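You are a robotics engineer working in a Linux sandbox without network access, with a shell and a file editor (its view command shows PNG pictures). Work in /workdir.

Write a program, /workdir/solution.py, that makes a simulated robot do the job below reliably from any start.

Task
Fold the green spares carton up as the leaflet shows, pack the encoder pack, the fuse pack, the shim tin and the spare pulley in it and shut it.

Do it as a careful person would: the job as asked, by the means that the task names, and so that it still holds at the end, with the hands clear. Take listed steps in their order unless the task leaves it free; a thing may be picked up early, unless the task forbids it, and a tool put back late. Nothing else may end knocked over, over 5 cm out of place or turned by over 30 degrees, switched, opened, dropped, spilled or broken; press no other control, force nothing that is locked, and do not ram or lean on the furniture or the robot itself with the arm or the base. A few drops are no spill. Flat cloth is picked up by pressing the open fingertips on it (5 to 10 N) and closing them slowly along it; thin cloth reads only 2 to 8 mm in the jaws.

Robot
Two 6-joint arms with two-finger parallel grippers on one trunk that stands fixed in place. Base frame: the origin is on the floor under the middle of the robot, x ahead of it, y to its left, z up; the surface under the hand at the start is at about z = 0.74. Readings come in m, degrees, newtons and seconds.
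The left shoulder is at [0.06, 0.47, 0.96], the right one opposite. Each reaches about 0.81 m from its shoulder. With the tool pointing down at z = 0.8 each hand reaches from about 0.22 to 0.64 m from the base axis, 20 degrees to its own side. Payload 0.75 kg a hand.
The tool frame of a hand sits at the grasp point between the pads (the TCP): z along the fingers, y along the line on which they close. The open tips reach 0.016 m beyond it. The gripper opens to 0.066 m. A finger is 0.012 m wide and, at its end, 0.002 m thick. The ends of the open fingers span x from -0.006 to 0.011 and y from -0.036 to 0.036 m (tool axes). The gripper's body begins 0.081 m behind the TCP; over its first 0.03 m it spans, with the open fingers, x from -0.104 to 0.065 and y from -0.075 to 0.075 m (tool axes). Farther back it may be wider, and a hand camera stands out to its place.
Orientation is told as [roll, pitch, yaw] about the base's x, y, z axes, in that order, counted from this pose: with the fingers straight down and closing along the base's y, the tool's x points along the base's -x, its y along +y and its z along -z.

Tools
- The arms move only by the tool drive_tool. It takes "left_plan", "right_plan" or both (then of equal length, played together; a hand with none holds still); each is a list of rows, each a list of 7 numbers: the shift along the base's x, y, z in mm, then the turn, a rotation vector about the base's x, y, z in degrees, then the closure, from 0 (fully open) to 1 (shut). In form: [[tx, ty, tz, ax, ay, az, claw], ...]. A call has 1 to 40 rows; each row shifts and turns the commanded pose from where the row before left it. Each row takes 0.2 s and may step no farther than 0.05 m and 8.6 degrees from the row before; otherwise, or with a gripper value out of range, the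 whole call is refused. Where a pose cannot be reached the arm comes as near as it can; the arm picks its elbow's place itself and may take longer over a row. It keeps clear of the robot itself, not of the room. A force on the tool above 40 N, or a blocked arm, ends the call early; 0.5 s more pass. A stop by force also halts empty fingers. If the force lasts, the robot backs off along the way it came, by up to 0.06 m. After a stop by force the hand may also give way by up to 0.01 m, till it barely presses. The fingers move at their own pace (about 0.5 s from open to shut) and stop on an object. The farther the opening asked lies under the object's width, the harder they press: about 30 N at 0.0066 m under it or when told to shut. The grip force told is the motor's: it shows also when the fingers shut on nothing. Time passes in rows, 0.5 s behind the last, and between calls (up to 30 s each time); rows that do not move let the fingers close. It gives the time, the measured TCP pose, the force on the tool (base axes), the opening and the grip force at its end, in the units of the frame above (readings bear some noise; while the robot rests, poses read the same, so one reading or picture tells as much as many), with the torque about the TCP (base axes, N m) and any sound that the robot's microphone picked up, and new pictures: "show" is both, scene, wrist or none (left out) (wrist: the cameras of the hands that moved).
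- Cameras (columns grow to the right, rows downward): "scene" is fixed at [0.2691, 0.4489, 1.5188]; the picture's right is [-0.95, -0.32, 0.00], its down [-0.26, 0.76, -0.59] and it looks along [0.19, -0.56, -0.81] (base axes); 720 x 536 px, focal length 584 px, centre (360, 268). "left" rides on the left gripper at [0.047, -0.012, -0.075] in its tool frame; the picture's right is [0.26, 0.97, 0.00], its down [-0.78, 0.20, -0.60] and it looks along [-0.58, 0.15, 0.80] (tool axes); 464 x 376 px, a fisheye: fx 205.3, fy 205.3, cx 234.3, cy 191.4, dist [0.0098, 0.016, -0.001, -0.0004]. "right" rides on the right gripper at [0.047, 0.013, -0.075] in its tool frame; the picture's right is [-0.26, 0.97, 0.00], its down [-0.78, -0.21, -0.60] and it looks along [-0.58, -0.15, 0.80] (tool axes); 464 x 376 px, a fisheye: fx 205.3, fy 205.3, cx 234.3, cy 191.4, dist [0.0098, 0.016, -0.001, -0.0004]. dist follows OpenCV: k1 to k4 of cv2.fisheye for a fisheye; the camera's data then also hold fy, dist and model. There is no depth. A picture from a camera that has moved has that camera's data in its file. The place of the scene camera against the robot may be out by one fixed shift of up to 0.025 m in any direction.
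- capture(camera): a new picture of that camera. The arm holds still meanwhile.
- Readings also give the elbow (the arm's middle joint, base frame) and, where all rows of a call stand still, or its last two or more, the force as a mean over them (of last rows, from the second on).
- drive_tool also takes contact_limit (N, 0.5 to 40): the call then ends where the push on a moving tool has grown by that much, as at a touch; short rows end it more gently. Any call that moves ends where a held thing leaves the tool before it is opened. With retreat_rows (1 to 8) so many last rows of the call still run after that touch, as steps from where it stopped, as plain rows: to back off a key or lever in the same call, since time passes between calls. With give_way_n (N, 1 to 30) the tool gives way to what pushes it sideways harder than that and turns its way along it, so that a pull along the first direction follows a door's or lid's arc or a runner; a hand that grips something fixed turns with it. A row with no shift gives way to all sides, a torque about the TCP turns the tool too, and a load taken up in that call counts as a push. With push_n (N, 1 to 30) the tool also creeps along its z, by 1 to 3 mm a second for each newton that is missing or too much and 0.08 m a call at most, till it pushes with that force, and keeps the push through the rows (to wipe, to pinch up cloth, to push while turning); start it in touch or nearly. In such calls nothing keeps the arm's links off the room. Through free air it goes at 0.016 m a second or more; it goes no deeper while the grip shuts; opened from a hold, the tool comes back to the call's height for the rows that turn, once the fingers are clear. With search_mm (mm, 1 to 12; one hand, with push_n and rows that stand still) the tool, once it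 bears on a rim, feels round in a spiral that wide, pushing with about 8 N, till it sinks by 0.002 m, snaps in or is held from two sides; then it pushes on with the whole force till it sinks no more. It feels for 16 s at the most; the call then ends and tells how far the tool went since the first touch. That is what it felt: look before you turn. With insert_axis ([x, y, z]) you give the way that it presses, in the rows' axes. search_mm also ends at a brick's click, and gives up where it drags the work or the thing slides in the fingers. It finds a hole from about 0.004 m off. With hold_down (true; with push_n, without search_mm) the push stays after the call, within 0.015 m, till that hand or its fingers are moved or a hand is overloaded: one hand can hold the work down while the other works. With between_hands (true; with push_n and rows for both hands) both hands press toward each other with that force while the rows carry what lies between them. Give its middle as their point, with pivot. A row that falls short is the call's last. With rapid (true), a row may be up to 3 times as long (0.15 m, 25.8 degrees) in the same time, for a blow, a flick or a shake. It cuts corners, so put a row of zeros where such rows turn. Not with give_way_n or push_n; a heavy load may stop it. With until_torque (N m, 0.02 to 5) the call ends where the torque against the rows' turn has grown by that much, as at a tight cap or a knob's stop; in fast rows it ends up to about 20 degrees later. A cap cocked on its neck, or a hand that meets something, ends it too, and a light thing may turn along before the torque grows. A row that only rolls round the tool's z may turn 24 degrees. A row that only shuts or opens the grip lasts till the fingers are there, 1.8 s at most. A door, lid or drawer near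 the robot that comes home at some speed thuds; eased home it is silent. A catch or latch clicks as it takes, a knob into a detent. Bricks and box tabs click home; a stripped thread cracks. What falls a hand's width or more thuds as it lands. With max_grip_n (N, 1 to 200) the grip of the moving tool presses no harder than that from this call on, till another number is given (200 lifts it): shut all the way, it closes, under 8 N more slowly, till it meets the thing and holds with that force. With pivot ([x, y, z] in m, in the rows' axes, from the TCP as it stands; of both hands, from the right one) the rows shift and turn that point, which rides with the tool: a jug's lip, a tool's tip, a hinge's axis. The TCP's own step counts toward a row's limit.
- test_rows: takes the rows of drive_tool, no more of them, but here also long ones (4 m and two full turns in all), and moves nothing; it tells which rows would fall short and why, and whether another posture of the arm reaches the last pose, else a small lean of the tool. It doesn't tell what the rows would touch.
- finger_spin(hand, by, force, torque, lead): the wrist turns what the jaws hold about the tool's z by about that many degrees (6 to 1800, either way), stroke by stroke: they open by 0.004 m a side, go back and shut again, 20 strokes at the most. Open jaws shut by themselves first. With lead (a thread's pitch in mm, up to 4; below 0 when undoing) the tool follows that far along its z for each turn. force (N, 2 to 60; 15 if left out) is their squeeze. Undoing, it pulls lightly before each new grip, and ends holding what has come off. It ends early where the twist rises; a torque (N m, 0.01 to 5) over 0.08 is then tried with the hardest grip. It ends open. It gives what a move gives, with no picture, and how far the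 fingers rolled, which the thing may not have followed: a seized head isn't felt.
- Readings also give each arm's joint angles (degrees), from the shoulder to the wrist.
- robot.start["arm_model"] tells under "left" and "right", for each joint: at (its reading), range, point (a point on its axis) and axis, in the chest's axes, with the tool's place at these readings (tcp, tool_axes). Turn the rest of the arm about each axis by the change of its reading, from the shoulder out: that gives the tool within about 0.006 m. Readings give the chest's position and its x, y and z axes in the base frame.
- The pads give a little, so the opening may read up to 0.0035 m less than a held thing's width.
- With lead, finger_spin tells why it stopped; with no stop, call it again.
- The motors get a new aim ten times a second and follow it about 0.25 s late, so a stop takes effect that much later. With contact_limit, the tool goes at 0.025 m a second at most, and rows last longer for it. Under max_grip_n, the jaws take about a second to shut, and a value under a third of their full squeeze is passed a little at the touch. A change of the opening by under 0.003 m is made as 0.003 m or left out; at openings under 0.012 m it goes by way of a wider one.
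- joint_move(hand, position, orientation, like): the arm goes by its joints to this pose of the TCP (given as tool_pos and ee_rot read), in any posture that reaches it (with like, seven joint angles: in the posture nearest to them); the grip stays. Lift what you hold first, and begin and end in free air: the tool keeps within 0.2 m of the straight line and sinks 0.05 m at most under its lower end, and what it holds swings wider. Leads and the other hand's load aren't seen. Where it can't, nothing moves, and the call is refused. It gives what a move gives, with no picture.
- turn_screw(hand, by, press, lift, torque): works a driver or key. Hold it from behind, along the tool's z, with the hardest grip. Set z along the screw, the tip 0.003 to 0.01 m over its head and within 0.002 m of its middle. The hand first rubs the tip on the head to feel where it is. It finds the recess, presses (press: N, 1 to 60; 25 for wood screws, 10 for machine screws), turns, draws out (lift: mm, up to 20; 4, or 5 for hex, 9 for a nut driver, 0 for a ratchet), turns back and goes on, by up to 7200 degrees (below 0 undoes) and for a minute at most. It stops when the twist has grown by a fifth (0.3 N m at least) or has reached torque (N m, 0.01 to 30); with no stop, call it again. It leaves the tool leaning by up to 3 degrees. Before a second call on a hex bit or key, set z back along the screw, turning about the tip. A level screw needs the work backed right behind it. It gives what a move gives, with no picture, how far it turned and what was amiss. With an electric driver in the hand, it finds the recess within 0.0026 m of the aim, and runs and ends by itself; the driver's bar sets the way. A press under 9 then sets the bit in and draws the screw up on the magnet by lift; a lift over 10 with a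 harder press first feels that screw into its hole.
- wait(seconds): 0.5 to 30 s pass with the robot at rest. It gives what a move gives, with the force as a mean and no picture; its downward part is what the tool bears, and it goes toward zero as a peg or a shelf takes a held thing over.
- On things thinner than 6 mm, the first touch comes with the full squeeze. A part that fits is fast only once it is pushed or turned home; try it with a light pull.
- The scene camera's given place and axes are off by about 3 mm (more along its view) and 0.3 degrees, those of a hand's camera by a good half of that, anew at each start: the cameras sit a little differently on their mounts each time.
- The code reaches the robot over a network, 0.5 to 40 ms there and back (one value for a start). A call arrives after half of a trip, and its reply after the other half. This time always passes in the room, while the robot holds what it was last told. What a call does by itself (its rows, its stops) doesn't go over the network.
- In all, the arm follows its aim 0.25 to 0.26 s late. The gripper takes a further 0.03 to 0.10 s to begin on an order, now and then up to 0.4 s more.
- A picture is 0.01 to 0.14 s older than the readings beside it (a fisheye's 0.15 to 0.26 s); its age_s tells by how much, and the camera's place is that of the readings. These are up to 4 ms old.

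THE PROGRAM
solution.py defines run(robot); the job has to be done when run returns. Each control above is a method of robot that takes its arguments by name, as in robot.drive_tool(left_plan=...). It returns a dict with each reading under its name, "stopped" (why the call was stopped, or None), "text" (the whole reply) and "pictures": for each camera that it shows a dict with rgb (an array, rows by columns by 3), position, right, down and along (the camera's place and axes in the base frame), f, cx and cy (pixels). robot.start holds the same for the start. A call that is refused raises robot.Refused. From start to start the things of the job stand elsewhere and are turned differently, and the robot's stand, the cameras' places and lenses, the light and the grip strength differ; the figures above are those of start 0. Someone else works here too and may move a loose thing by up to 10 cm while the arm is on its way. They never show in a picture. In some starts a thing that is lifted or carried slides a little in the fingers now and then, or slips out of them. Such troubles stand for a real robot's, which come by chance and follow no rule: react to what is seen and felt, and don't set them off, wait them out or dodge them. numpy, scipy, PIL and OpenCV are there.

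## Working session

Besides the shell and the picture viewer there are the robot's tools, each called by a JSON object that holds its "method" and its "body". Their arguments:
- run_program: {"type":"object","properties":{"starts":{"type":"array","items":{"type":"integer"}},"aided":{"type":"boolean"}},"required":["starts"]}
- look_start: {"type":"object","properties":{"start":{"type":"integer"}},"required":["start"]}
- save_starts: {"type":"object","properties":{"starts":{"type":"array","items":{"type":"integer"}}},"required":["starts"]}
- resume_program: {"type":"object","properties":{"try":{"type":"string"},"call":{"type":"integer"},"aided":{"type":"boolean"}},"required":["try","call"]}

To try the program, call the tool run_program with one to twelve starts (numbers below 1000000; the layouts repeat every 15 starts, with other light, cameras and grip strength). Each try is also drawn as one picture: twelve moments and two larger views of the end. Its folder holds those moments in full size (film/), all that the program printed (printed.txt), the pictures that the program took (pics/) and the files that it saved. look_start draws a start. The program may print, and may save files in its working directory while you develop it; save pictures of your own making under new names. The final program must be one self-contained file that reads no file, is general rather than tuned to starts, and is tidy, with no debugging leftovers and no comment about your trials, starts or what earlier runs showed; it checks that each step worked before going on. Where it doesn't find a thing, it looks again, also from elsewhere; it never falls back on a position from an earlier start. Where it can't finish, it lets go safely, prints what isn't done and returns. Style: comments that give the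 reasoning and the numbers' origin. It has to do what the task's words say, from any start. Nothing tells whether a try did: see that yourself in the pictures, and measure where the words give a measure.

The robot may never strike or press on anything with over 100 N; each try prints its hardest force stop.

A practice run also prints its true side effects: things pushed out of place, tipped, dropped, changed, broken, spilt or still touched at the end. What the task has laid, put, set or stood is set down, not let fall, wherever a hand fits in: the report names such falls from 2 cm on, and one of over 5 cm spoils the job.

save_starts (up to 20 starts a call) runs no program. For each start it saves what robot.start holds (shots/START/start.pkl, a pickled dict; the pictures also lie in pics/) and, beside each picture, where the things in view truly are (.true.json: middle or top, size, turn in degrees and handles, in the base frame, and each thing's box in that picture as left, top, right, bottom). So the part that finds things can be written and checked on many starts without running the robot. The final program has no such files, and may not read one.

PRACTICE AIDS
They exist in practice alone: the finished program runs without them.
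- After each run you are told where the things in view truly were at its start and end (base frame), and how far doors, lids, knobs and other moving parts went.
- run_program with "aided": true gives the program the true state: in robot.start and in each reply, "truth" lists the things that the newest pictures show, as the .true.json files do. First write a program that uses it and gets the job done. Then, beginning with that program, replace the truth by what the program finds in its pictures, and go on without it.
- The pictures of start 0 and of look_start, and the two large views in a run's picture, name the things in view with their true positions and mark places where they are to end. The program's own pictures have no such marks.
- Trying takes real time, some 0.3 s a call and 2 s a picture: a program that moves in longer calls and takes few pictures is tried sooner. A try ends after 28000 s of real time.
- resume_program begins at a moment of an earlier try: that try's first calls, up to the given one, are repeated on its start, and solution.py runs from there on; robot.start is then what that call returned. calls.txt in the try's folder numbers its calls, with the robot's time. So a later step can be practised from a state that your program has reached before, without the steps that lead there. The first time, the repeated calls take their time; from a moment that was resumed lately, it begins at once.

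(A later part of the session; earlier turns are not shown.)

View /tmp/m1.png

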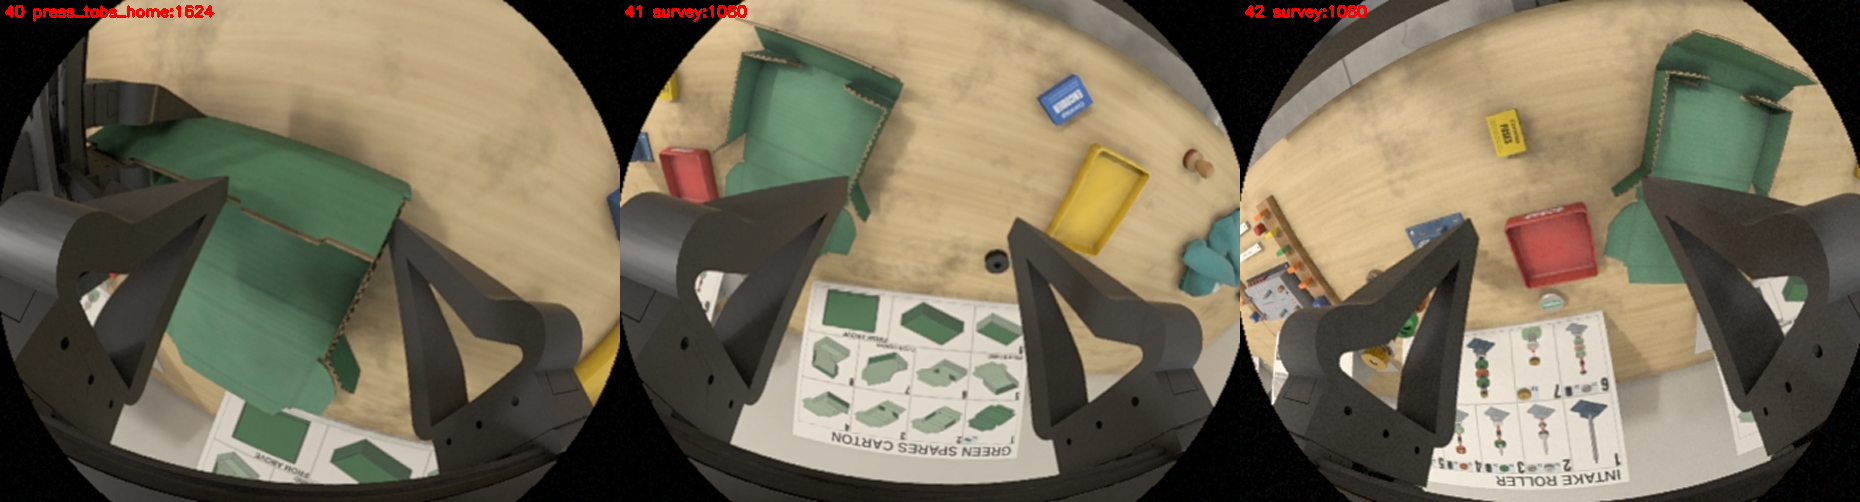

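View /tmp/m.png

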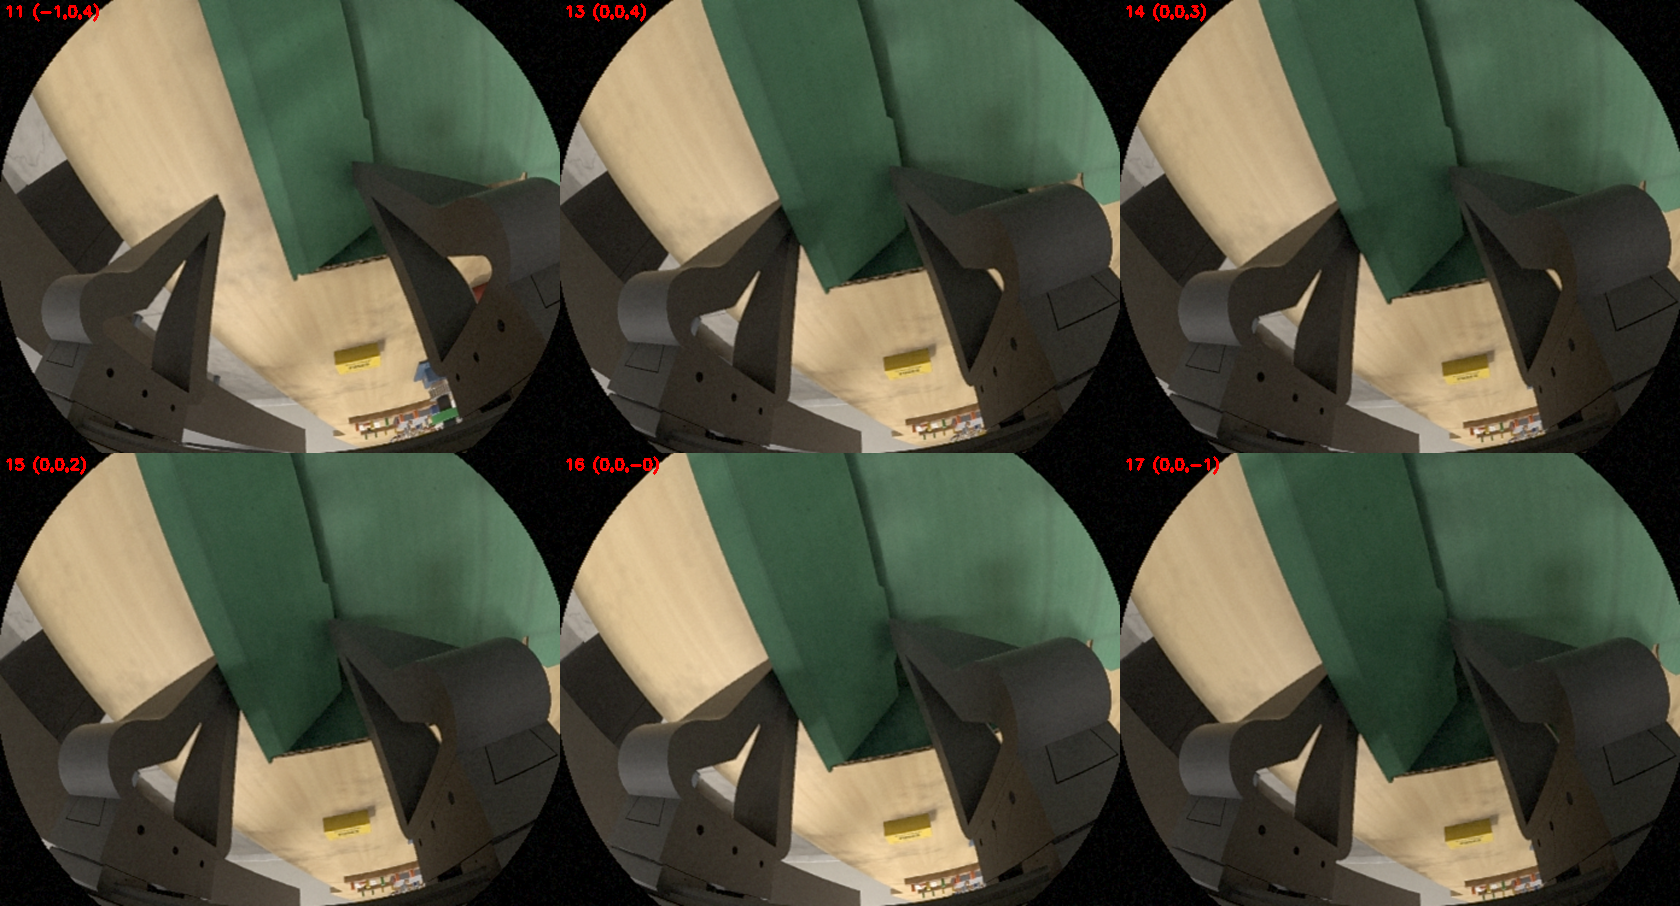

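```bash
cd /workdir; wc -l src/*.py; cat src/f_front.py
```

```text
   211 src/a_model.py
   280 src/b_vision.py
   170 src/c_items.py
   389 src/d_arm.py
   326 src/e_table.py
   280 src/f_front.py
   196 src/g_back.py
   212 src/h_shut.py
    82 src/i_run.py
   161 src/z_debug.py
  2307 total

# ---------------------------------------------------------------- folding: sides and front

# Card springs back: a crease keeps some 0.6 of the angle it was held at, and takes about ten
# seconds to get there. So each is folded past its right angle, as far as it goes, and held.
DWELL = 9
# A slanted fingertip meets the table at a height of 3 +- 2 mm, and jams if it is pushed along it.
SKIM = 6


def check_fold(bot, name, expected, least):
    bot.carton.angles[name] = expected
    bot.look(bot.near, unsure={name: (0, expected + 20)})
    if bot.carton.angles[name] < least:
        raise Trouble(f'the {name} stands at {bot.carton.angles[name]:.0f} degrees only')


# A finger's edges, from the middle of its tip's inner edge, for a hand that points down.
FINGER = np.array([(x, y, z) for z in np.arange(0, 70, 2.) for x in (-5 - 0.206 * z, 0, 5 + 0.305 * z)
                   for y in (0.07 * z, 2 + min(0.412 * z, 30))])


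def touch(name, angles, u, v, R, fingers=(1,)):
    """Where a fingertip is when the finger (1 the near one, -1 the other) just touches a panel's
    outer face, the tip being over the point (u, v) of the flat blank; and the way to push."""
    Q, t = placed(angles)[name]
    points = np.vstack([FINGER * [1, side, 1] for side in fingers]) @ R.T @ Q + [u, v, 0]
    flat = [i for i in family(name) if NAMES[i] == name or NAMES[i] not in angles]
    on = np.isin(panel_at(points[:, :2]), flat)
    return Q @ V(u, v, -points[on, 2].max()) + t, Q[:, 2]


def round_u(angle, radius, hinge=91.5):
    """A point on the left side's swing, the way out from its hinge and the way on."""
    out = V(0, cosd(angle), sind(angle))
    return V(0, hinge, CARD / 2) + radius * out, out, np.cross((1, 0, 0), out)


def prise_up(bot):
    """No finger gets under flat card, and friction on a flap's edge is too weak to crease it.
    So the far flap is pinned and the whole blank lifted by its near edge: the long lever creases
    the far flap, and the near finger ends under the near one."""
    arm = bot.near
    hold(bot, 0, -104)
    arm.tip = LOWER
    bot.approach(arm, [To((0, 150, 80), SLANT, OPEN), To((0, 146, 22))])
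    slant_fix = arm.fix
    bot.approach(arm, [To((0, 146, 22), rx(-10))], moved=False)  # nearly upright, the tip keeps the edge
    edge = V(0, 135.3, 0)
    bot.glide([To(edge + (0, 8, 7))], within=2)
    bot.move([To(edge + (0, 8, -1), force=-UP), To(edge + (0, 3, -1), force=-UP)], step=4)
    away = arm.frame.axes.T @ (arm.pose[0] - arm.shoulder) * [1, 1, 0]
    away *= 1.2 / norm(away)  # pushing along the arm, where it is stiff

    def poke(angle):
        at, out, on = round_u(angle, 226.8, -91.5)
        return To(at, force=away - 8 * out + on)

    def lift(angle):
        at, _, on = round_u(angle, 214, -91.5)
        return To(at, force=on)

    bot.move([To(edge, force=away + (0, -8, -3))], step=4, rest=1)
    bot.move([poke(a) for a in (0, 0.5, 1, 2, 3, 5, 8, 12, 16, 20, 24, 28)], step=8)
    if arm.at[1] < poke(28).at[1] - 10:
        raise Trouble('the fingertip has slipped over the edge')
    bot.wait(4)
    bot.move([poke(a) for a in (24, 20, 16, 12)] + [To(poke(12).at), To(round_u(12, 245, -91.5)[0])], step=12)
    arm.fix = slant_fix
    bot.glide([To((0, 155, 25), SLANT), To((0, 146, 12))], step=15)
    bot.move([To((0, 141, SKIM)), To((0, 123, SKIM))] + [lift(a) for a in (10, 20, 30, 36, 42)], step=12)
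    bot.wait(5)
    bot.move([lift(a) for a in (30, 20, 10)] + [To((0, 123, SKIM))], step=15)
    let_go(bot, 50)
    bot.carton.angles[f'{bot.far.name} side'] = 16
    hold(bot, 0, -15, look=False)


def fold_side(bot):
    arm, name = bot.near, bot.mine('side')
    if bot.carton.angles[name] < 10:
        prise_up(bot)
    else:
        hold(bot, 0, -15)
        arm.tip = LOWER
        bot.approach(arm, [To((0, 150, 80), SLANT, OPEN), To((0, 146, 22))], unsure={name: (0, 105)})
        bot.glide([To((0, 143, 9))], within=2)
        bot.move([To((0, 139, SKIM - 1)), To((0, 125, SKIM))], step=6)

    def push(angle, force=0):
        at, _, on = round_u(angle, 33)
        return To(at, force=force * on)

    bot.move([push(a, 4) for a in np.linspace(15, 110, 7)], step=10, rest=2)
    bot.carton.angles[name] = 110
    bot.look(arm, unsure={name: (80, 130)})
    bot.servo([push(125, 4), push(137, 5), push(145, 7), push(152, 8)], again=1)
    bot.wait(DWELL + 2)
    bot.move([push(a) for a in range(140, 60, -15)] + [To((0, 120, 30))], step=10)
    bot.glide([To((0, 140, 70))])
    ears = [bot.mine('front ear'), bot.mine('back ear')]
    bot.carton.angles.update({name: 95, ears[0]: -42, ears[1]: -42})  # the base has bent the ears out
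    bot.look(arm, unsure={name: (0, 105), ears[0]: (-55, 5), ears[1]: (-55, 5)})
    if bot.carton.angles[name] < 85:
        raise Trouble(f'the {name} has not stayed up')
    # A side that leans in would dig its ear into the base: the inner finger draws it out a little.
    bot.glide([To((0, 130, 60), rx(-12))])
    bot.move([To((0, 130, 16)), To((0, 168, 16), force=(0, 1, 0)), To((0, 150, 16)), To((0, 150, 60))], step=10)
    bot.carton.angles[name] -= 12


def sweep_ear(bot, name, push, top):
    """`push` gives the hand's place for an angle of the ear, a force and a standoff."""
    def start(up):
        return push(bot.carton.angles[name], back=14, up=up)

    known = bot.carton.angles[name]
    way = [To(start(up).at, start(up).R, max(start(up).width, 40)) for up in (75, 46)]  # shut, it sees little
    bot.approach(bot.near, way, unsure={name: (known - 12, known + 12)})
    bot.glide([start(40)], within=2.5)
    bot.move([start(0)], step=12)
    bot.move([push(a, 1.5) for a in np.arange(bot.carton.angles[name], top - 10, 15)], step=10, swing=8)
    bot.servo([push(top, 1.5)], again=1)
    bot.wait(DWELL)
    bot.move([push(a) for a in np.arange(top - 15, 80, -15)] + [push(75, back=7)], step=12, swing=8)
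    bot.glide([push(75, back=7, up=58)], step=20)


def fold_front_ear(bot):
    """The ear is taken in the fork of the fingers and pushed low down, by a finger that leans
    back and rolls with it. Pushed at its top, it would bend the side with it."""
    hold(bot, 24, -44)
    bot.near.tip = BETWEEN

    def push(angle, force=0, back=0, up=0):
        along, width = V(-cosd(angle), -sind(angle), 0), np.interp(angle, (10, 45), (48, 28))
        R = turn(along * np.clip(angle / 7, 0, 16)) @ rz(min(0.75 * angle, 92))
        angles = {'left side': bot.carton.angles[bot.mine('side')], 'left front ear': angle}
        at, on = touch('left front ear', angles, -99, 103, R)
        return To(at - back * on + up * UP - R[:, 1] * width / 2, R, width, force * on)

    sweep_ear(bot, bot.mine('front ear'), push, 133)
    check_fold(bot, bot.mine('front ear'), 80, 68)


def raise_front_wall(bot):
    """The far hand lifts the carton by its side, for the near finger to get under the front."""
    near, far, R = bot.near, bot.far, rx(-48)
    aside = rz(-18) @ R  # keeps the camera off the robot's platform
    near.tip, far.tip = LOWER, BETWEEN
    side = bot.carton.angles[f'{far.name} side']

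    def pinch(lift, radius=24, width=0):
        tilt = ry(lift / 4.2)  # the carton rocks on its lid's end
        at = V(200, 0, 0) + tilt @ V(-235, -91.5 - radius * cosd(side), 1.5 + radius * sind(side))
        return To(at, tilt @ rx(90 - side + min(lift / 3, 6)), width)

    under = V(-140, 72, SKIM + 2)
    bot.approach(far, [pinch(0, 95, 33), pinch(0, 62, 33)])
    bot.approach(near, [To(under + (0, 30, 90), aside, OPEN), To(under + (0, 28, 22))], moved=False)
    bot.glide([To(under + (0, 26, 8))], [pinch(0, 52, 33)], within=2)
    bot.move(far=[pinch(0, width=33), pinch(0)], step=15, rest=3, max_grip_n=20)
    bot.move(far=[pinch(28)], step=10, rest=1)
    bot.move([To(under + (0, 25, 2)), To(under)], step=10)
    bot.move(far=[pinch(2), pinch(2, width=33)], step=12, rest=2, max_grip_n=200)
    bot.move(far=[pinch(0, 80, 33)], step=15)
    hold(bot, 60, -25, 15, look=False)
    bot.look(near, unsure={'front wall': (0, bot.carton.angles['front wall'] + 27)})

    def push(angle, force=3.5):
        out, on = V(-cosd(angle), 0, sind(angle)), V(sind(angle), 0, cosd(angle))
        return To(V(-61.5 - 12, 72, 1.5 - 12) + 72 * out - 1.5 * on, rz(min(0, (angle - 60) * 0.4)) @ R, force=force * on)

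    bot.move([push(a) for a in (20, 30, 45, 60)], step=10)
    bot.servo([push(a) for a in (75, 86, 88)])  # past 90 it would shut the sides out
    bot.wait(DWELL)
    bot.move([push(a, 0) for a in (80, 65, 50, 42)], step=12)
    bot.glide([To(push(42).at + (0, 40, 25))], step=20)
    check_fold(bot, 'front wall', 52, 40)


def square_sides(bot):
    """A crease rests anywhere in a band of 13 degrees, and the work on ears and front leaves
    the sides at its outer end. The inner wall cannot be rolled over them then. So both hands
    nudge them upright, which also keeps the carton in its place."""
    flip = V(1, -1, 1)

    def both(*way):
        return way, [To(to.at * flip, to.R * np.outer(flip, flip), OPEN, to.force * flip) for to in way]

    def push(angle, force=0, back=0, up=0):
        at, _, on = round_u(angle, 33)
        return To(at - (back + CARD / 2) * on + up * UP, SLANT, OPEN, force * on)

    bot.near.tip, bot.far.tip = LOWER, LOWER * flip
    for arm, way in zip((bot.near, bot.far), both(push(75, back=25, up=60), push(75, back=25, up=10))):
        bot.approach(arm, way, moved=arm is bot.near)
    bot.glide(*both(push(75, back=6)), within=2.5)
    bot.move(*both(push(75), push(88, 1.5), push(98, 3)), step=4, rest=4)
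    bot.move(*both(push(88), push(75, back=8)), step=5)
    bot.glide(*both(push(75, back=20, up=50)))


SPRUNG_BACK = {'front wall': 51, 'wall top': 20, 'inner wall': 30}  # if the tabs do not hold
PINCHED_AT = 56  # v of a tab


def roll_inner_wall(bot):
    """One finger rolls the inner wall over; the other comes down outside the front wall.
    Returns the force that keeps them down."""
    arm, v, R = bot.near, PINCHED_AT, rz(90)
    bot.carton.angles.update({'left side': 89, 'right side': 89})
    hold(bot, 60, -25, 15)
    start = bot.carton.angles['front wall']
    bent = bot.carton.angles['wall top'] + bot.carton.angles['inner wall']  # if it has sprung back out
    rest, arm.tip = start + bent, BETWEEN

    def roll(angle, force=0, drag=0, back=0):
        """`angle` is the sum of the three creases."""
        front = np.interp(angle, (rest, 90 + 1.6 * bent), (start, 90))
        top = min(angle - front, 92)
        at, on = touch('inner wall', {'front wall': front, 'wall top': top, 'inner wall': angle - front - top},
                       -141 - max(0, 90 - angle) / 5, v, R, (-1,))
        width = 24 if angle < 85 else 56  # narrow near the robot's platform
        force = force * min(1, (angle - rest) / 40) * on + drag * np.cross((0, -1, 0), on)
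        return To(at - back * on - (width / 2, 0, 0), R, width, force)

    def sink(u, z, width, force):
        """`u` is the inner finger's. The jaws lag, so it keeps 10 mm from the wall's end as they narrow."""
        return To((u - width / 2, v, z), R, width, (2, 0, -force))

    first = roll(rest, back=7 + bent / 4)
    bot.approach(arm, [To(first.at + (0, 20, 55), R, first.width), To(first.at + (0, 0, 30))])
    bot.glide([first], within=2)
    bot.carton.angles.update(SPRUNG_BACK)
    bot.move([roll(a, 2.5) for a in np.r_[rest, np.arange(rest + 10, 82, 10)]], step=12)
    rolls = (88, 3), (100, 5), (120, 6), (140, 6), (160, 6), (178, 7, 1), (195, 8, 2), (208, 8, 3)
    extra = bot.servo([roll(*r) for r in rolls if r[0] > rest + 5])
    sinks = (-32, 27, 47, 6), (-29, 24, 38, 6), (-26, 19, 37, 6), (-25, 14, 38, 6), (-25, 9, 38, 4), (-27, 6, 36, 3)
    return bot.servo([sink(*s) for s in sinks], extra, (0, 0, 1))


def press_tabs_home(bot):
    """With the wall still pinched, the far hand presses on its top; the tabs click into their
    slots as the pinch opens."""
    near, far = bot.near, bot.far
    let_go(bot)
    bot.carton.angles.update({'left side': 90, 'right side': 90, 'left front ear': 90, 'right front ear': 90,
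                              'front wall': 90, 'wall top': 75, 'inner wall': 105})
    bot.approach(far, [To((-56, -60, 80), rx(20), OPEN)])
    bot.glide(far=[To((-56, -60, 55), width=0)], within=2)
    bot.move(far=[To((-56, -60, 46), force=-f * UP) for f in (4, 4, 12, 20, 26)], step=4, rest=2)
    bot.move([To(width=20)], rest=3)
    here = far.at
    bot.move(far=[To(here), To(here + 10 * UP)], step=5)
    bot.glide([To(near.at + 70 * UP)], [To((-56, -90, 100), width=OPEN)], step=20)
    if not bot.clicked:
        bot.carton.angles.update(SPRUNG_BACK)
        raise Trouble('the tabs have not clicked')


def lock_front(bot):
    arm = bot.near
    if bot.carton.angles['front wall'] < 78:
        bot.clicked = False
        square_sides(bot)
        press = roll_inner_wall(bot)
        foot = To((arm.at[0] - 14, PINCHED_AT, 5), width=0, force=press)
    else:  # after a mishap, with the inner wall jammed on the base or already home
        arm.tip, foot = BETWEEN, To((-58, PINCHED_AT, 6), width=0)
        bot.carton.angles.update({'wall top': 80, 'inner wall': 100})
        bot.approach(arm, [To((-58, PINCHED_AT, 105), rz(90), 40), To((-58, PINCHED_AT, 75))])
        bot.glide([To((-58, PINCHED_AT, 54))], within=2)
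        bot.move([To(foot.at)], step=8)
    bot.pinch(arm, [foot], 'double wall')  # at its foot, the jaws bring the tabs over their slots
    bot.carton.pose[:2] += arm.frame.axes[:2, 0] * (arm.at[0] + 63 - arm.opening / 2)
    bot.use(bot.side, on_carton=True)
    press_tabs_home(bot)
    bot.carton.angles.update({'wall top': 90, 'inner wall': 90})
    check_fold(bot, 'front wall', 90, 82)
```

```bash
cd /workdir; cat src/i_run.py; cat src/z_debug.py
```

```text
# ---------------------------------------------------------------- the job

TRIES = 4
SIDES = ['left side', 'right side']

# What each step does, the side of the hand that does it, how, and the creases it may leave anywhere.
Step = namedtuple('Step', 'what side do creases')
STEPS = [
    Step('clear a place', 0, make_room, []),
    Step('slide the blank there', 0, lay_out, []),
    Step('fold the right side up', -1, fold_side, SIDES),
    Step('fold the left side up', 1, fold_side, SIDES + ['left front ear', 'left back ear']),
    Step('fold the left front ear in', 1, fold_front_ear, ['left side', 'left front ear']),
    Step('fold the right front ear in', -1, fold_front_ear, ['right side', 'right front ear']),
    Step('fold the front wall up', -1, raise_front_wall, ['front wall']),
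    Step('roll the inner wall in and lock it', -1, lock_front, ['front wall', 'wall top', 'inner wall']),
    Step('fold the right back ear in', -1, fold_back_ear, ['right back ear']),
    Step('fold the left back ear in', 1, fold_back_ear, ['left back ear']),
    Step('fold the left wing', 1, fold_wing, ['back wall', 'left wing']),
    Step('fold the right wing', -1, fold_wing, ['back wall', 'right wing']),
    Step('fold the tuck', 1, fold_tuck, ['back wall', 'tuck']),
    Step('fold the back wall up', 1, raise_back_wall, ['back wall']),
    *(Step(f'pack the {name}', 1, partial(pack, name=name), []) for name in SPOTS),
    Step('crease the lid', 1, crease_lid, ['back wall', 'lid']),
    Step('shut the lid', 1, shut_lid, ['back wall', 'lid']),
]


def put_back(bot, grasp):
    """Returns an item that is still in the fingers to where it was taken from."""
    arm, pose = grasp.arm, bot.table.items[grasp.name]
    bot.use(1)
    bot.glide(**bot.way(arm, [To((*arm.at[:2], OVER_WALLS)), over(pose, OVER_WALLS, grasp.yaw, grasp.lean)]), step=15)
    set_down(bot, grasp, pose, grasp.yaw, 0, 18)


def clear_hands(bot):
    """Takes all force off, lets go and draws each hand back along its fingers."""
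    bot.holder = None
    for arm in bot.arms:
        arm.settle()
    with suppress(Trouble):
        bot.move([To()], [To()])
    for arm in (bot.near, bot.far):
        if arm.load and is_held(arm.load):
            with suppress(Trouble):
                put_back(bot, arm.load)
        arm.load, width = None, min(OPEN, arm.opening + 14 * (arm.opening > 3))
        with suppress(Trouble):
            bot.move(**bot.way(arm, [To(width=width), To(), To(arm.at + 70 * arm.as_true(*arm.goal)[1][:, 2])]),
                     step=10, max_grip_n=200)


def attempt(bot, step):
    """Does a step. If it goes wrong, the hands draw back, look at everything anew and try again."""
    for tried in range(TRIES):
        try:
            if tried:
                clear_hands(bot)
                survey(bot, set(ITEMS) - set(bot.table.packed), dict.fromkeys(step.creases, (-45 * ('ear' in step.what), 105)))
            if step.side:
                work_from(bot, step.side)
            step.do(bot)
            return True
        except Trouble as trouble:
            print(f'Trying to {step.what}: {trouble}')
    return False


def run(robot):
    bot = Bot(robot)
    done = len(list(takewhile(partial(attempt, bot), STEPS)))
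    if done < len(STEPS):
        clear_hands(bot)
        print('Not done:', '; '.join(step.what for step in STEPS[done:]))
    else:
        print('The carton is folded, packed and shut.')
    with suppress(Trouble):
        if bot.place is not None:
            work_from(bot, 1)

# ================================================================ DEV ONLY
import pickle, glob, time, traceback
from scipy.spatial import cKDTree
np.set_printoptions(precision=1, suppress=True, linewidth=250)
NEAR = 8
OUT, PICS, TRUTH, NEW, CALLS = [], [], {}, set(), [0]
def log(*a): OUT.append(' '.join(str(x) for x in a))
def fmt(a): return '(' + ','.join(f'{x:.0f}' for x in a) + ')'
def fm1(a): return '(' + ','.join(f'{x:.1f}' for x in a) + ')'
def short(n): return ''.join(w[0] for w in n.split())
TN = {'ls':'left side','rs':'right side','lfe':'left front ear','rfe':'right front ear','lbe':'left back ear','rbe':'right back ear','fw':'front wall','wt':'wall top','iw':'inner wall','bw':'back wall','l':'lid','llw':'left wing','rlw':'right wing','lf':'tuck'}
def true_carton():
    t = TRUTH.get('c')
    if not t: return None
    c = Carton((t['centre'][0]*1000, t['centre'][1]*1000, t['yaw']+90))
    for n, v in TRUTH.items():
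        if n.startswith('c ') and 'moves' in v: c.angles[TN.get(short(n[2:]), 'tuck')] = v['now']
    return c
class Spy:
    def __init__(s, r): s.r = r; s.start = r.start; s.Refused = r.Refused; s.last = r.start; s.take(r.start)
    def take(s, r):
        if 'left_tool_pos' in r: s.last = r
        if r.get('pictures'): NEW.clear()
        for t in r.get('truth') or []:
            n = t['name'].replace('green spares carton', 'c'); TRUTH[n] = t; NEW.add(n)
        return r
    def __getattr__(s, n):
        def call(**k):
            CALLS[0] += 1; return s.take(getattr(s.r, n)(**k))
        return call
def box(x, y, z, d=8): return np.stack(np.meshgrid(*[np.linspace(a, b, int((b-a)/d)+2) for a, b in (x, y, z)]), -1).reshape(-1, 3)
BODY = np.vstack([box((-15,25),(-75,75),(-105,-78),12), box((-105,-60),(-22,22),(-140,-90),14), box((-60,-15),(-15,15),(-135,-105),14), box((35,66),(-28,28),(-105,-72),12), box((-30,35),(-36,36),(-215,-105),18)])
def hand_points(w):
    return np.vstack([[(x, g*(w/2+y), 16-d) for d in np.arange(0,80,6) for x in np.linspace(-1.5-.305*d, 8.2+.206*d, 3) for y in (.07*d, 2+min(.412*d,30)) for g in (1,-1)], BODY])
_y, _x = np.nonzero(LABELS[::8, ::8] >= 0); CI = LABELS[::8, ::8][_y, _x]; CP = np.c_[_x*4.-180, _y*4.-150, np.full(len(_x), 1.5)]
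def caller():
    st = [f for f in traceback.extract_stack()[:-1] if f.name not in ('move','glide','_move','_glide','caller','servo','_view','view','look','_look','steer','approach','check_fold','transfer','_servo')]
    return f'{st[-1].name}:{st[-1].lineno}'
_m, _v = Bot.move, Bot.view
def _move(s, near=(), far=(), step=25, swing=6, rest=0, **o):
    P = {a: a.path(w, step, swing) for a, w in ((s.near, near), (s.far, far)) if w}; worst = {}; n = max(map(len, P.values()))
    if s.carton: Rc, tc = s.carton.panels(); tree = cKDTree(np.einsum('nij,nj->ni', Rc[CI], CP) + tc[CI])
    for k in sorted(set(list(range(0, n, 2)) + [n-1])):
        W = []
        for a in s.arms:
            if a in P: pt = P[a][min(k, len(P[a])-1)]; (p, R), w = a.as_read(*pt[:2]), pt[2]
            else: (p, R), w = a.pose, a.width
            G = hand_points(w); X = p + a.fix[:3] + G @ (turn(a.fix[3:]) @ R).T; W.append(X); b = G[:, 2] < -66
            if a in P:
                d = {'table': X[b, 2].min()-748, 'platform': np.maximum(X[:, 0]-175, X[:, 2]-832).min()}
                if s.carton: d['carton'] = tree.query(X[b], distance_upper_bound=15)[0].min()
                for m, x in d.items(): worst[a.name[0]+'-'+m] = min(worst.get(a.name[0]+'-'+m, 99), x)
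        worst['hands'] = min(worst.get('hands', 99), cKDTree(W[0]).query(W[1], distance_upper_bound=20)[0].min()-5)
    bad = {m: round(x) for m, x in worst.items() if x < NEAR}; text = ''
    try: _m(s, near, far, step, swing, rest, **o); text = s.robot.last['text']
    except Stopped as e: text = 'STOP ' + str(e); raise
    finally:
        r = s.robot.last; t = f"[{r['t']:.0f}] {caller()}"
        for a in P: t += f" {a.name[0].upper()}{fmt(a.at)} e{fm1(a.at-a.as_true(*a.goal)[0])} f{fmt(a.force)} F{fmt(a.frame.axes.T@np.array(r[a.name+'_force']))} w{a.opening:.0f}/{r[a.name+'_gripper_force']:.0f}"
        ex = [l.replace('approached as far as the arm can','')[:170] for l in text.split('\n') if l and not l.startswith(('t:','left_','right_','chest','left joints allow','right joints allow','stops so'))]
        log(t, *ex, f'!!NEAR {bad}' if bad else '')
def _view(s, arm):
    v = _v(s, arm)
    for p in PICS[:-2]:
        if 'view' in p: p['fix'] = p.pop('view').fix
    PICS.append(dict(tag=caller(), cam=arm.name, pic=v.picture, tcp=v.tcp, R=arm.pose[1], mount=v.mount, guess=v.guess, width=arm.opening, carton=s.carton and (s.carton.pose.copy(), dict(s.carton.angles)), truth=[TRUTH[n] for n in NEW if n in TRUTH], view=v))
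    return v
Bot.move, Bot.view = _move, _view
def state(tag, est=None):
    c = true_carton()
    if c is None or 'c' not in NEW: log('   >>', tag, est and fmt(est.pose), est and ' '.join(f'{short(n)}={a:.0f}' for n, a in est.angles.items() if abs(a) > 1)); return
    log('   >>', tag, 'true', fmt(c.pose), 'est', est and fm1(est.pose-c.pose), f"tilt {TRUTH['c']['tilt']}" if TRUTH['c']['tilt'] else '',
        ' '.join(f'{k}={c.angles[n]:.0f}' + (f'~{est.angles[n]:.0f}' if est and abs(est.angles[n]-c.angles[n]) > 3.5 else '') for k, n in TN.items() if (abs(c.angles[n]) > 2.5 and not (c.angles['inner wall'] > 80 and abs(c.angles[n] - 90) < 3 and k in 'ls rs lfe rfe fw wt iw'.split())) or (est and abs(est.angles[n] - c.angles[n]) > 3.5)))
def snap(bot, cam='near', tag=''):
    name = {'near': bot.near.name, 'far': bot.far.name}.get(cam, cam); r = bot.robot.capture(camera=name)
    PICS.append(dict(tag=tag or caller(), cam=name, pic=r['pictures'][name], truth=r.get('truth'))); state(f'#{len(PICS)-1} {tag}')
def mark(bot, name):
    bot.wait(0.5); st = {k: v for k, v in bot.__dict__.items() if k not in ('robot', 'arms', 'near', 'far')}
    arms = [{k: v for k, v in a.__dict__.items() if k != 'frame'} for a in bot.arms]; c = st.pop('carton'); st['table'] = st['table'].__dict__
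    st['holder'] = bot.holder and {k: v for k, v in bot.holder.__dict__.items() if k != 'arm'}
    for d in arms: d['lag'] = d['lag'].__dict__
    pickle.dump((st, arms, c and (c.pose, c.angles), TRUTH, CALLS[0]), open(f'mark_{name}.pkl', 'wb')); log('MARK', name, 'call', CALLS[0], 't', bot.robot.last['t'])
def load(bot, run, name):
    st, arms, c, T, CALLS[0] = pickle.load(open(glob.glob(f'/workdir/runs/{run}' + '*' * (run[-1] != '/'))[0] + f'/mark_{name}.pkl', 'rb'))
    bot.table.__dict__.update(st.pop('table')); h = st.pop('holder')
    for a, d in zip(bot.arms, arms): a.lag.__dict__.update(d.pop('lag'))
    bot.__dict__.update(st); bot.carton = c and Carton(*c); TRUTH.update(T)
    for a, d in zip(bot.arms, arms): a.__dict__.update(d)
    bot.use(bot.side, bot.on_carton); bot.place = V(*bot.place[:2], 0)
    if h: bot.holder = Holder(bot.far, 1, 6); bot.holder.__dict__.update(h)
def run(robot):
    t0, c0 = time.time(), time.process_time(); bot = Bot(Spy(robot))
    try: main(bot)
    except Trouble as e: log('FAIL', e, traceback.extract_tb(e.__traceback__)[-1].lineno)
    except Exception: log('CRASH', traceback.format_exc())
    finally:
        log(f"END t={bot.robot.last['t']:.0f} calls={CALLS[0]} pics={len(PICS)} real={time.time()-t0:.0f} cpu={time.process_time()-c0:.0f} from {time.strftime('%H:%M:%S', time.gmtime(t0))}")
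        for p in PICS:
            v = p.pop('view', None); p['fix'] = v.fix if v else p.get('fix')
        pickle.dump(PICS, open('log.pkl', 'wb')); open('out.txt', 'w').write('\n'.join(OUT) + '\n')
_mt = match
def match(carton, view, *a):
    r = _mt(carton, view, *a); view.match = max(r[0], getattr(view, 'match', 0)); view.n = getattr(view, 'n', 0) + 1; return r
_ts = Tucking.step
def _tstep(s, *a):
    r = _ts(s, *a)
    if 'tuck' in SNAP: snap(s.bot, 'far', f'{fmt(s.extra)} {fmt(s.more)} {s.slope():.0f}')
    return r
Tucking.step = _tstep
_l = Bot.look
def _look(s, arm, moved=True, unsure=()):
    try: return _l(s, arm, moved, unsure)
    finally:
        v = PICS[-1]['view']; PICS[-1]['args'] = (moved, unsure); c = true_carton(); rel = ''
        if c is not None and 'c' in NEW:
            PICS[-1]['true'] = (c.pose.copy(), dict(c.angles))
        state(f"#{len(PICS)-1} {caller()} {arm.name[0]} m{getattr(v,'match',0):.2f}{'*'*(getattr(v,'n',1)-1)} fix{fm1(v.fix)}", s.carton)
Bot.look = _look
def steps(bot, todo):
    for name, f in todo: f(); mark(bot, name)

SNAP = set()
_s = Bot.servo
def _servo(s, way, extra=(0, 0, 0), axes=(1, 1, 1), again=0, **o):
    who = caller().split(':')[0]
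    if who not in SNAP: return _s(s, way, extra, axes, again, **o)
    for to in way + way[-1:] * again: extra = _s(s, [to], extra, axes, 0, **o); snap(s, 'near', fmt(extra))
    return extra
Bot.servo = _servo
def resume(bot, todo):
    t = bot.robot.start['t']
    if t > 1:
        import re
        for f in sorted(glob.glob('/workdir/runs/*/out.txt'))[::-1]:
            m = [n for n, T in re.findall(r'MARK (\S+) call \d+ t (\S+)', open(f).read()) if abs(float(T) - t) < .06]
            if m and norm(pickle.load(open(f[:-7] + f'mark_{m[0]}.pkl', 'rb'))[1][0]['pose'][0] - bot.arms[0].pose[0]) < 1: break
        else: raise Exception('no mark')
        load(bot, f.split('/')[-2] + '/', m[0]); log('FROM', f, m[0]); todo = todo[[n for n, _ in todo].index(m[0]) + 1:]
    steps(bot, todo)
_w = Bot.wait
def _wait(s, t):
    r = _w(s, t)
    if t > 6 and 'dwell' in SNAP: snap(s, 'near', 'dwell')
    return r
Bot.wait = _wait

def print(*a):
    e = sys.exc_info()[1]
    log('Again', *a, *([f'{f.name}:{f.lineno}' for f in traceback.extract_tb(e.__traceback__)[1:4]] if e else []))
import sys
KEYS = 'aside out side1 side2 ear1 ear2 front locked bear1 bear2 wing1 wing2 tuck back penc pfus pshi pspa crease shut'.split()
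def job(bot, last='shut', skip=(), tries=4):
    global TRIES; TRIES = tries
    def one(key, step):
        if key in skip: return
        if not attempt(bot, step): raise Trouble('gave up: ' + step.what)
        if key == 'aside': log('place', bot.place, bot.table.edge(), {k[:3]: fmt(v) for k, v in bot.table.items.items()})
        if key == 'pspa': log('packed', {k[:3]: fmt(v) for k, v in bot.table.packed.items()})
    resume(bot, [(k, partial(one, k, s)) for k, s in zip(KEYS, STEPS)][:KEYS.index(last) + 1])
    if last == 'shut': snap(bot, 'far', 'end'); bot.wait(30); snap(bot, 'far', 'end+30'); work_from(bot, 1)
```

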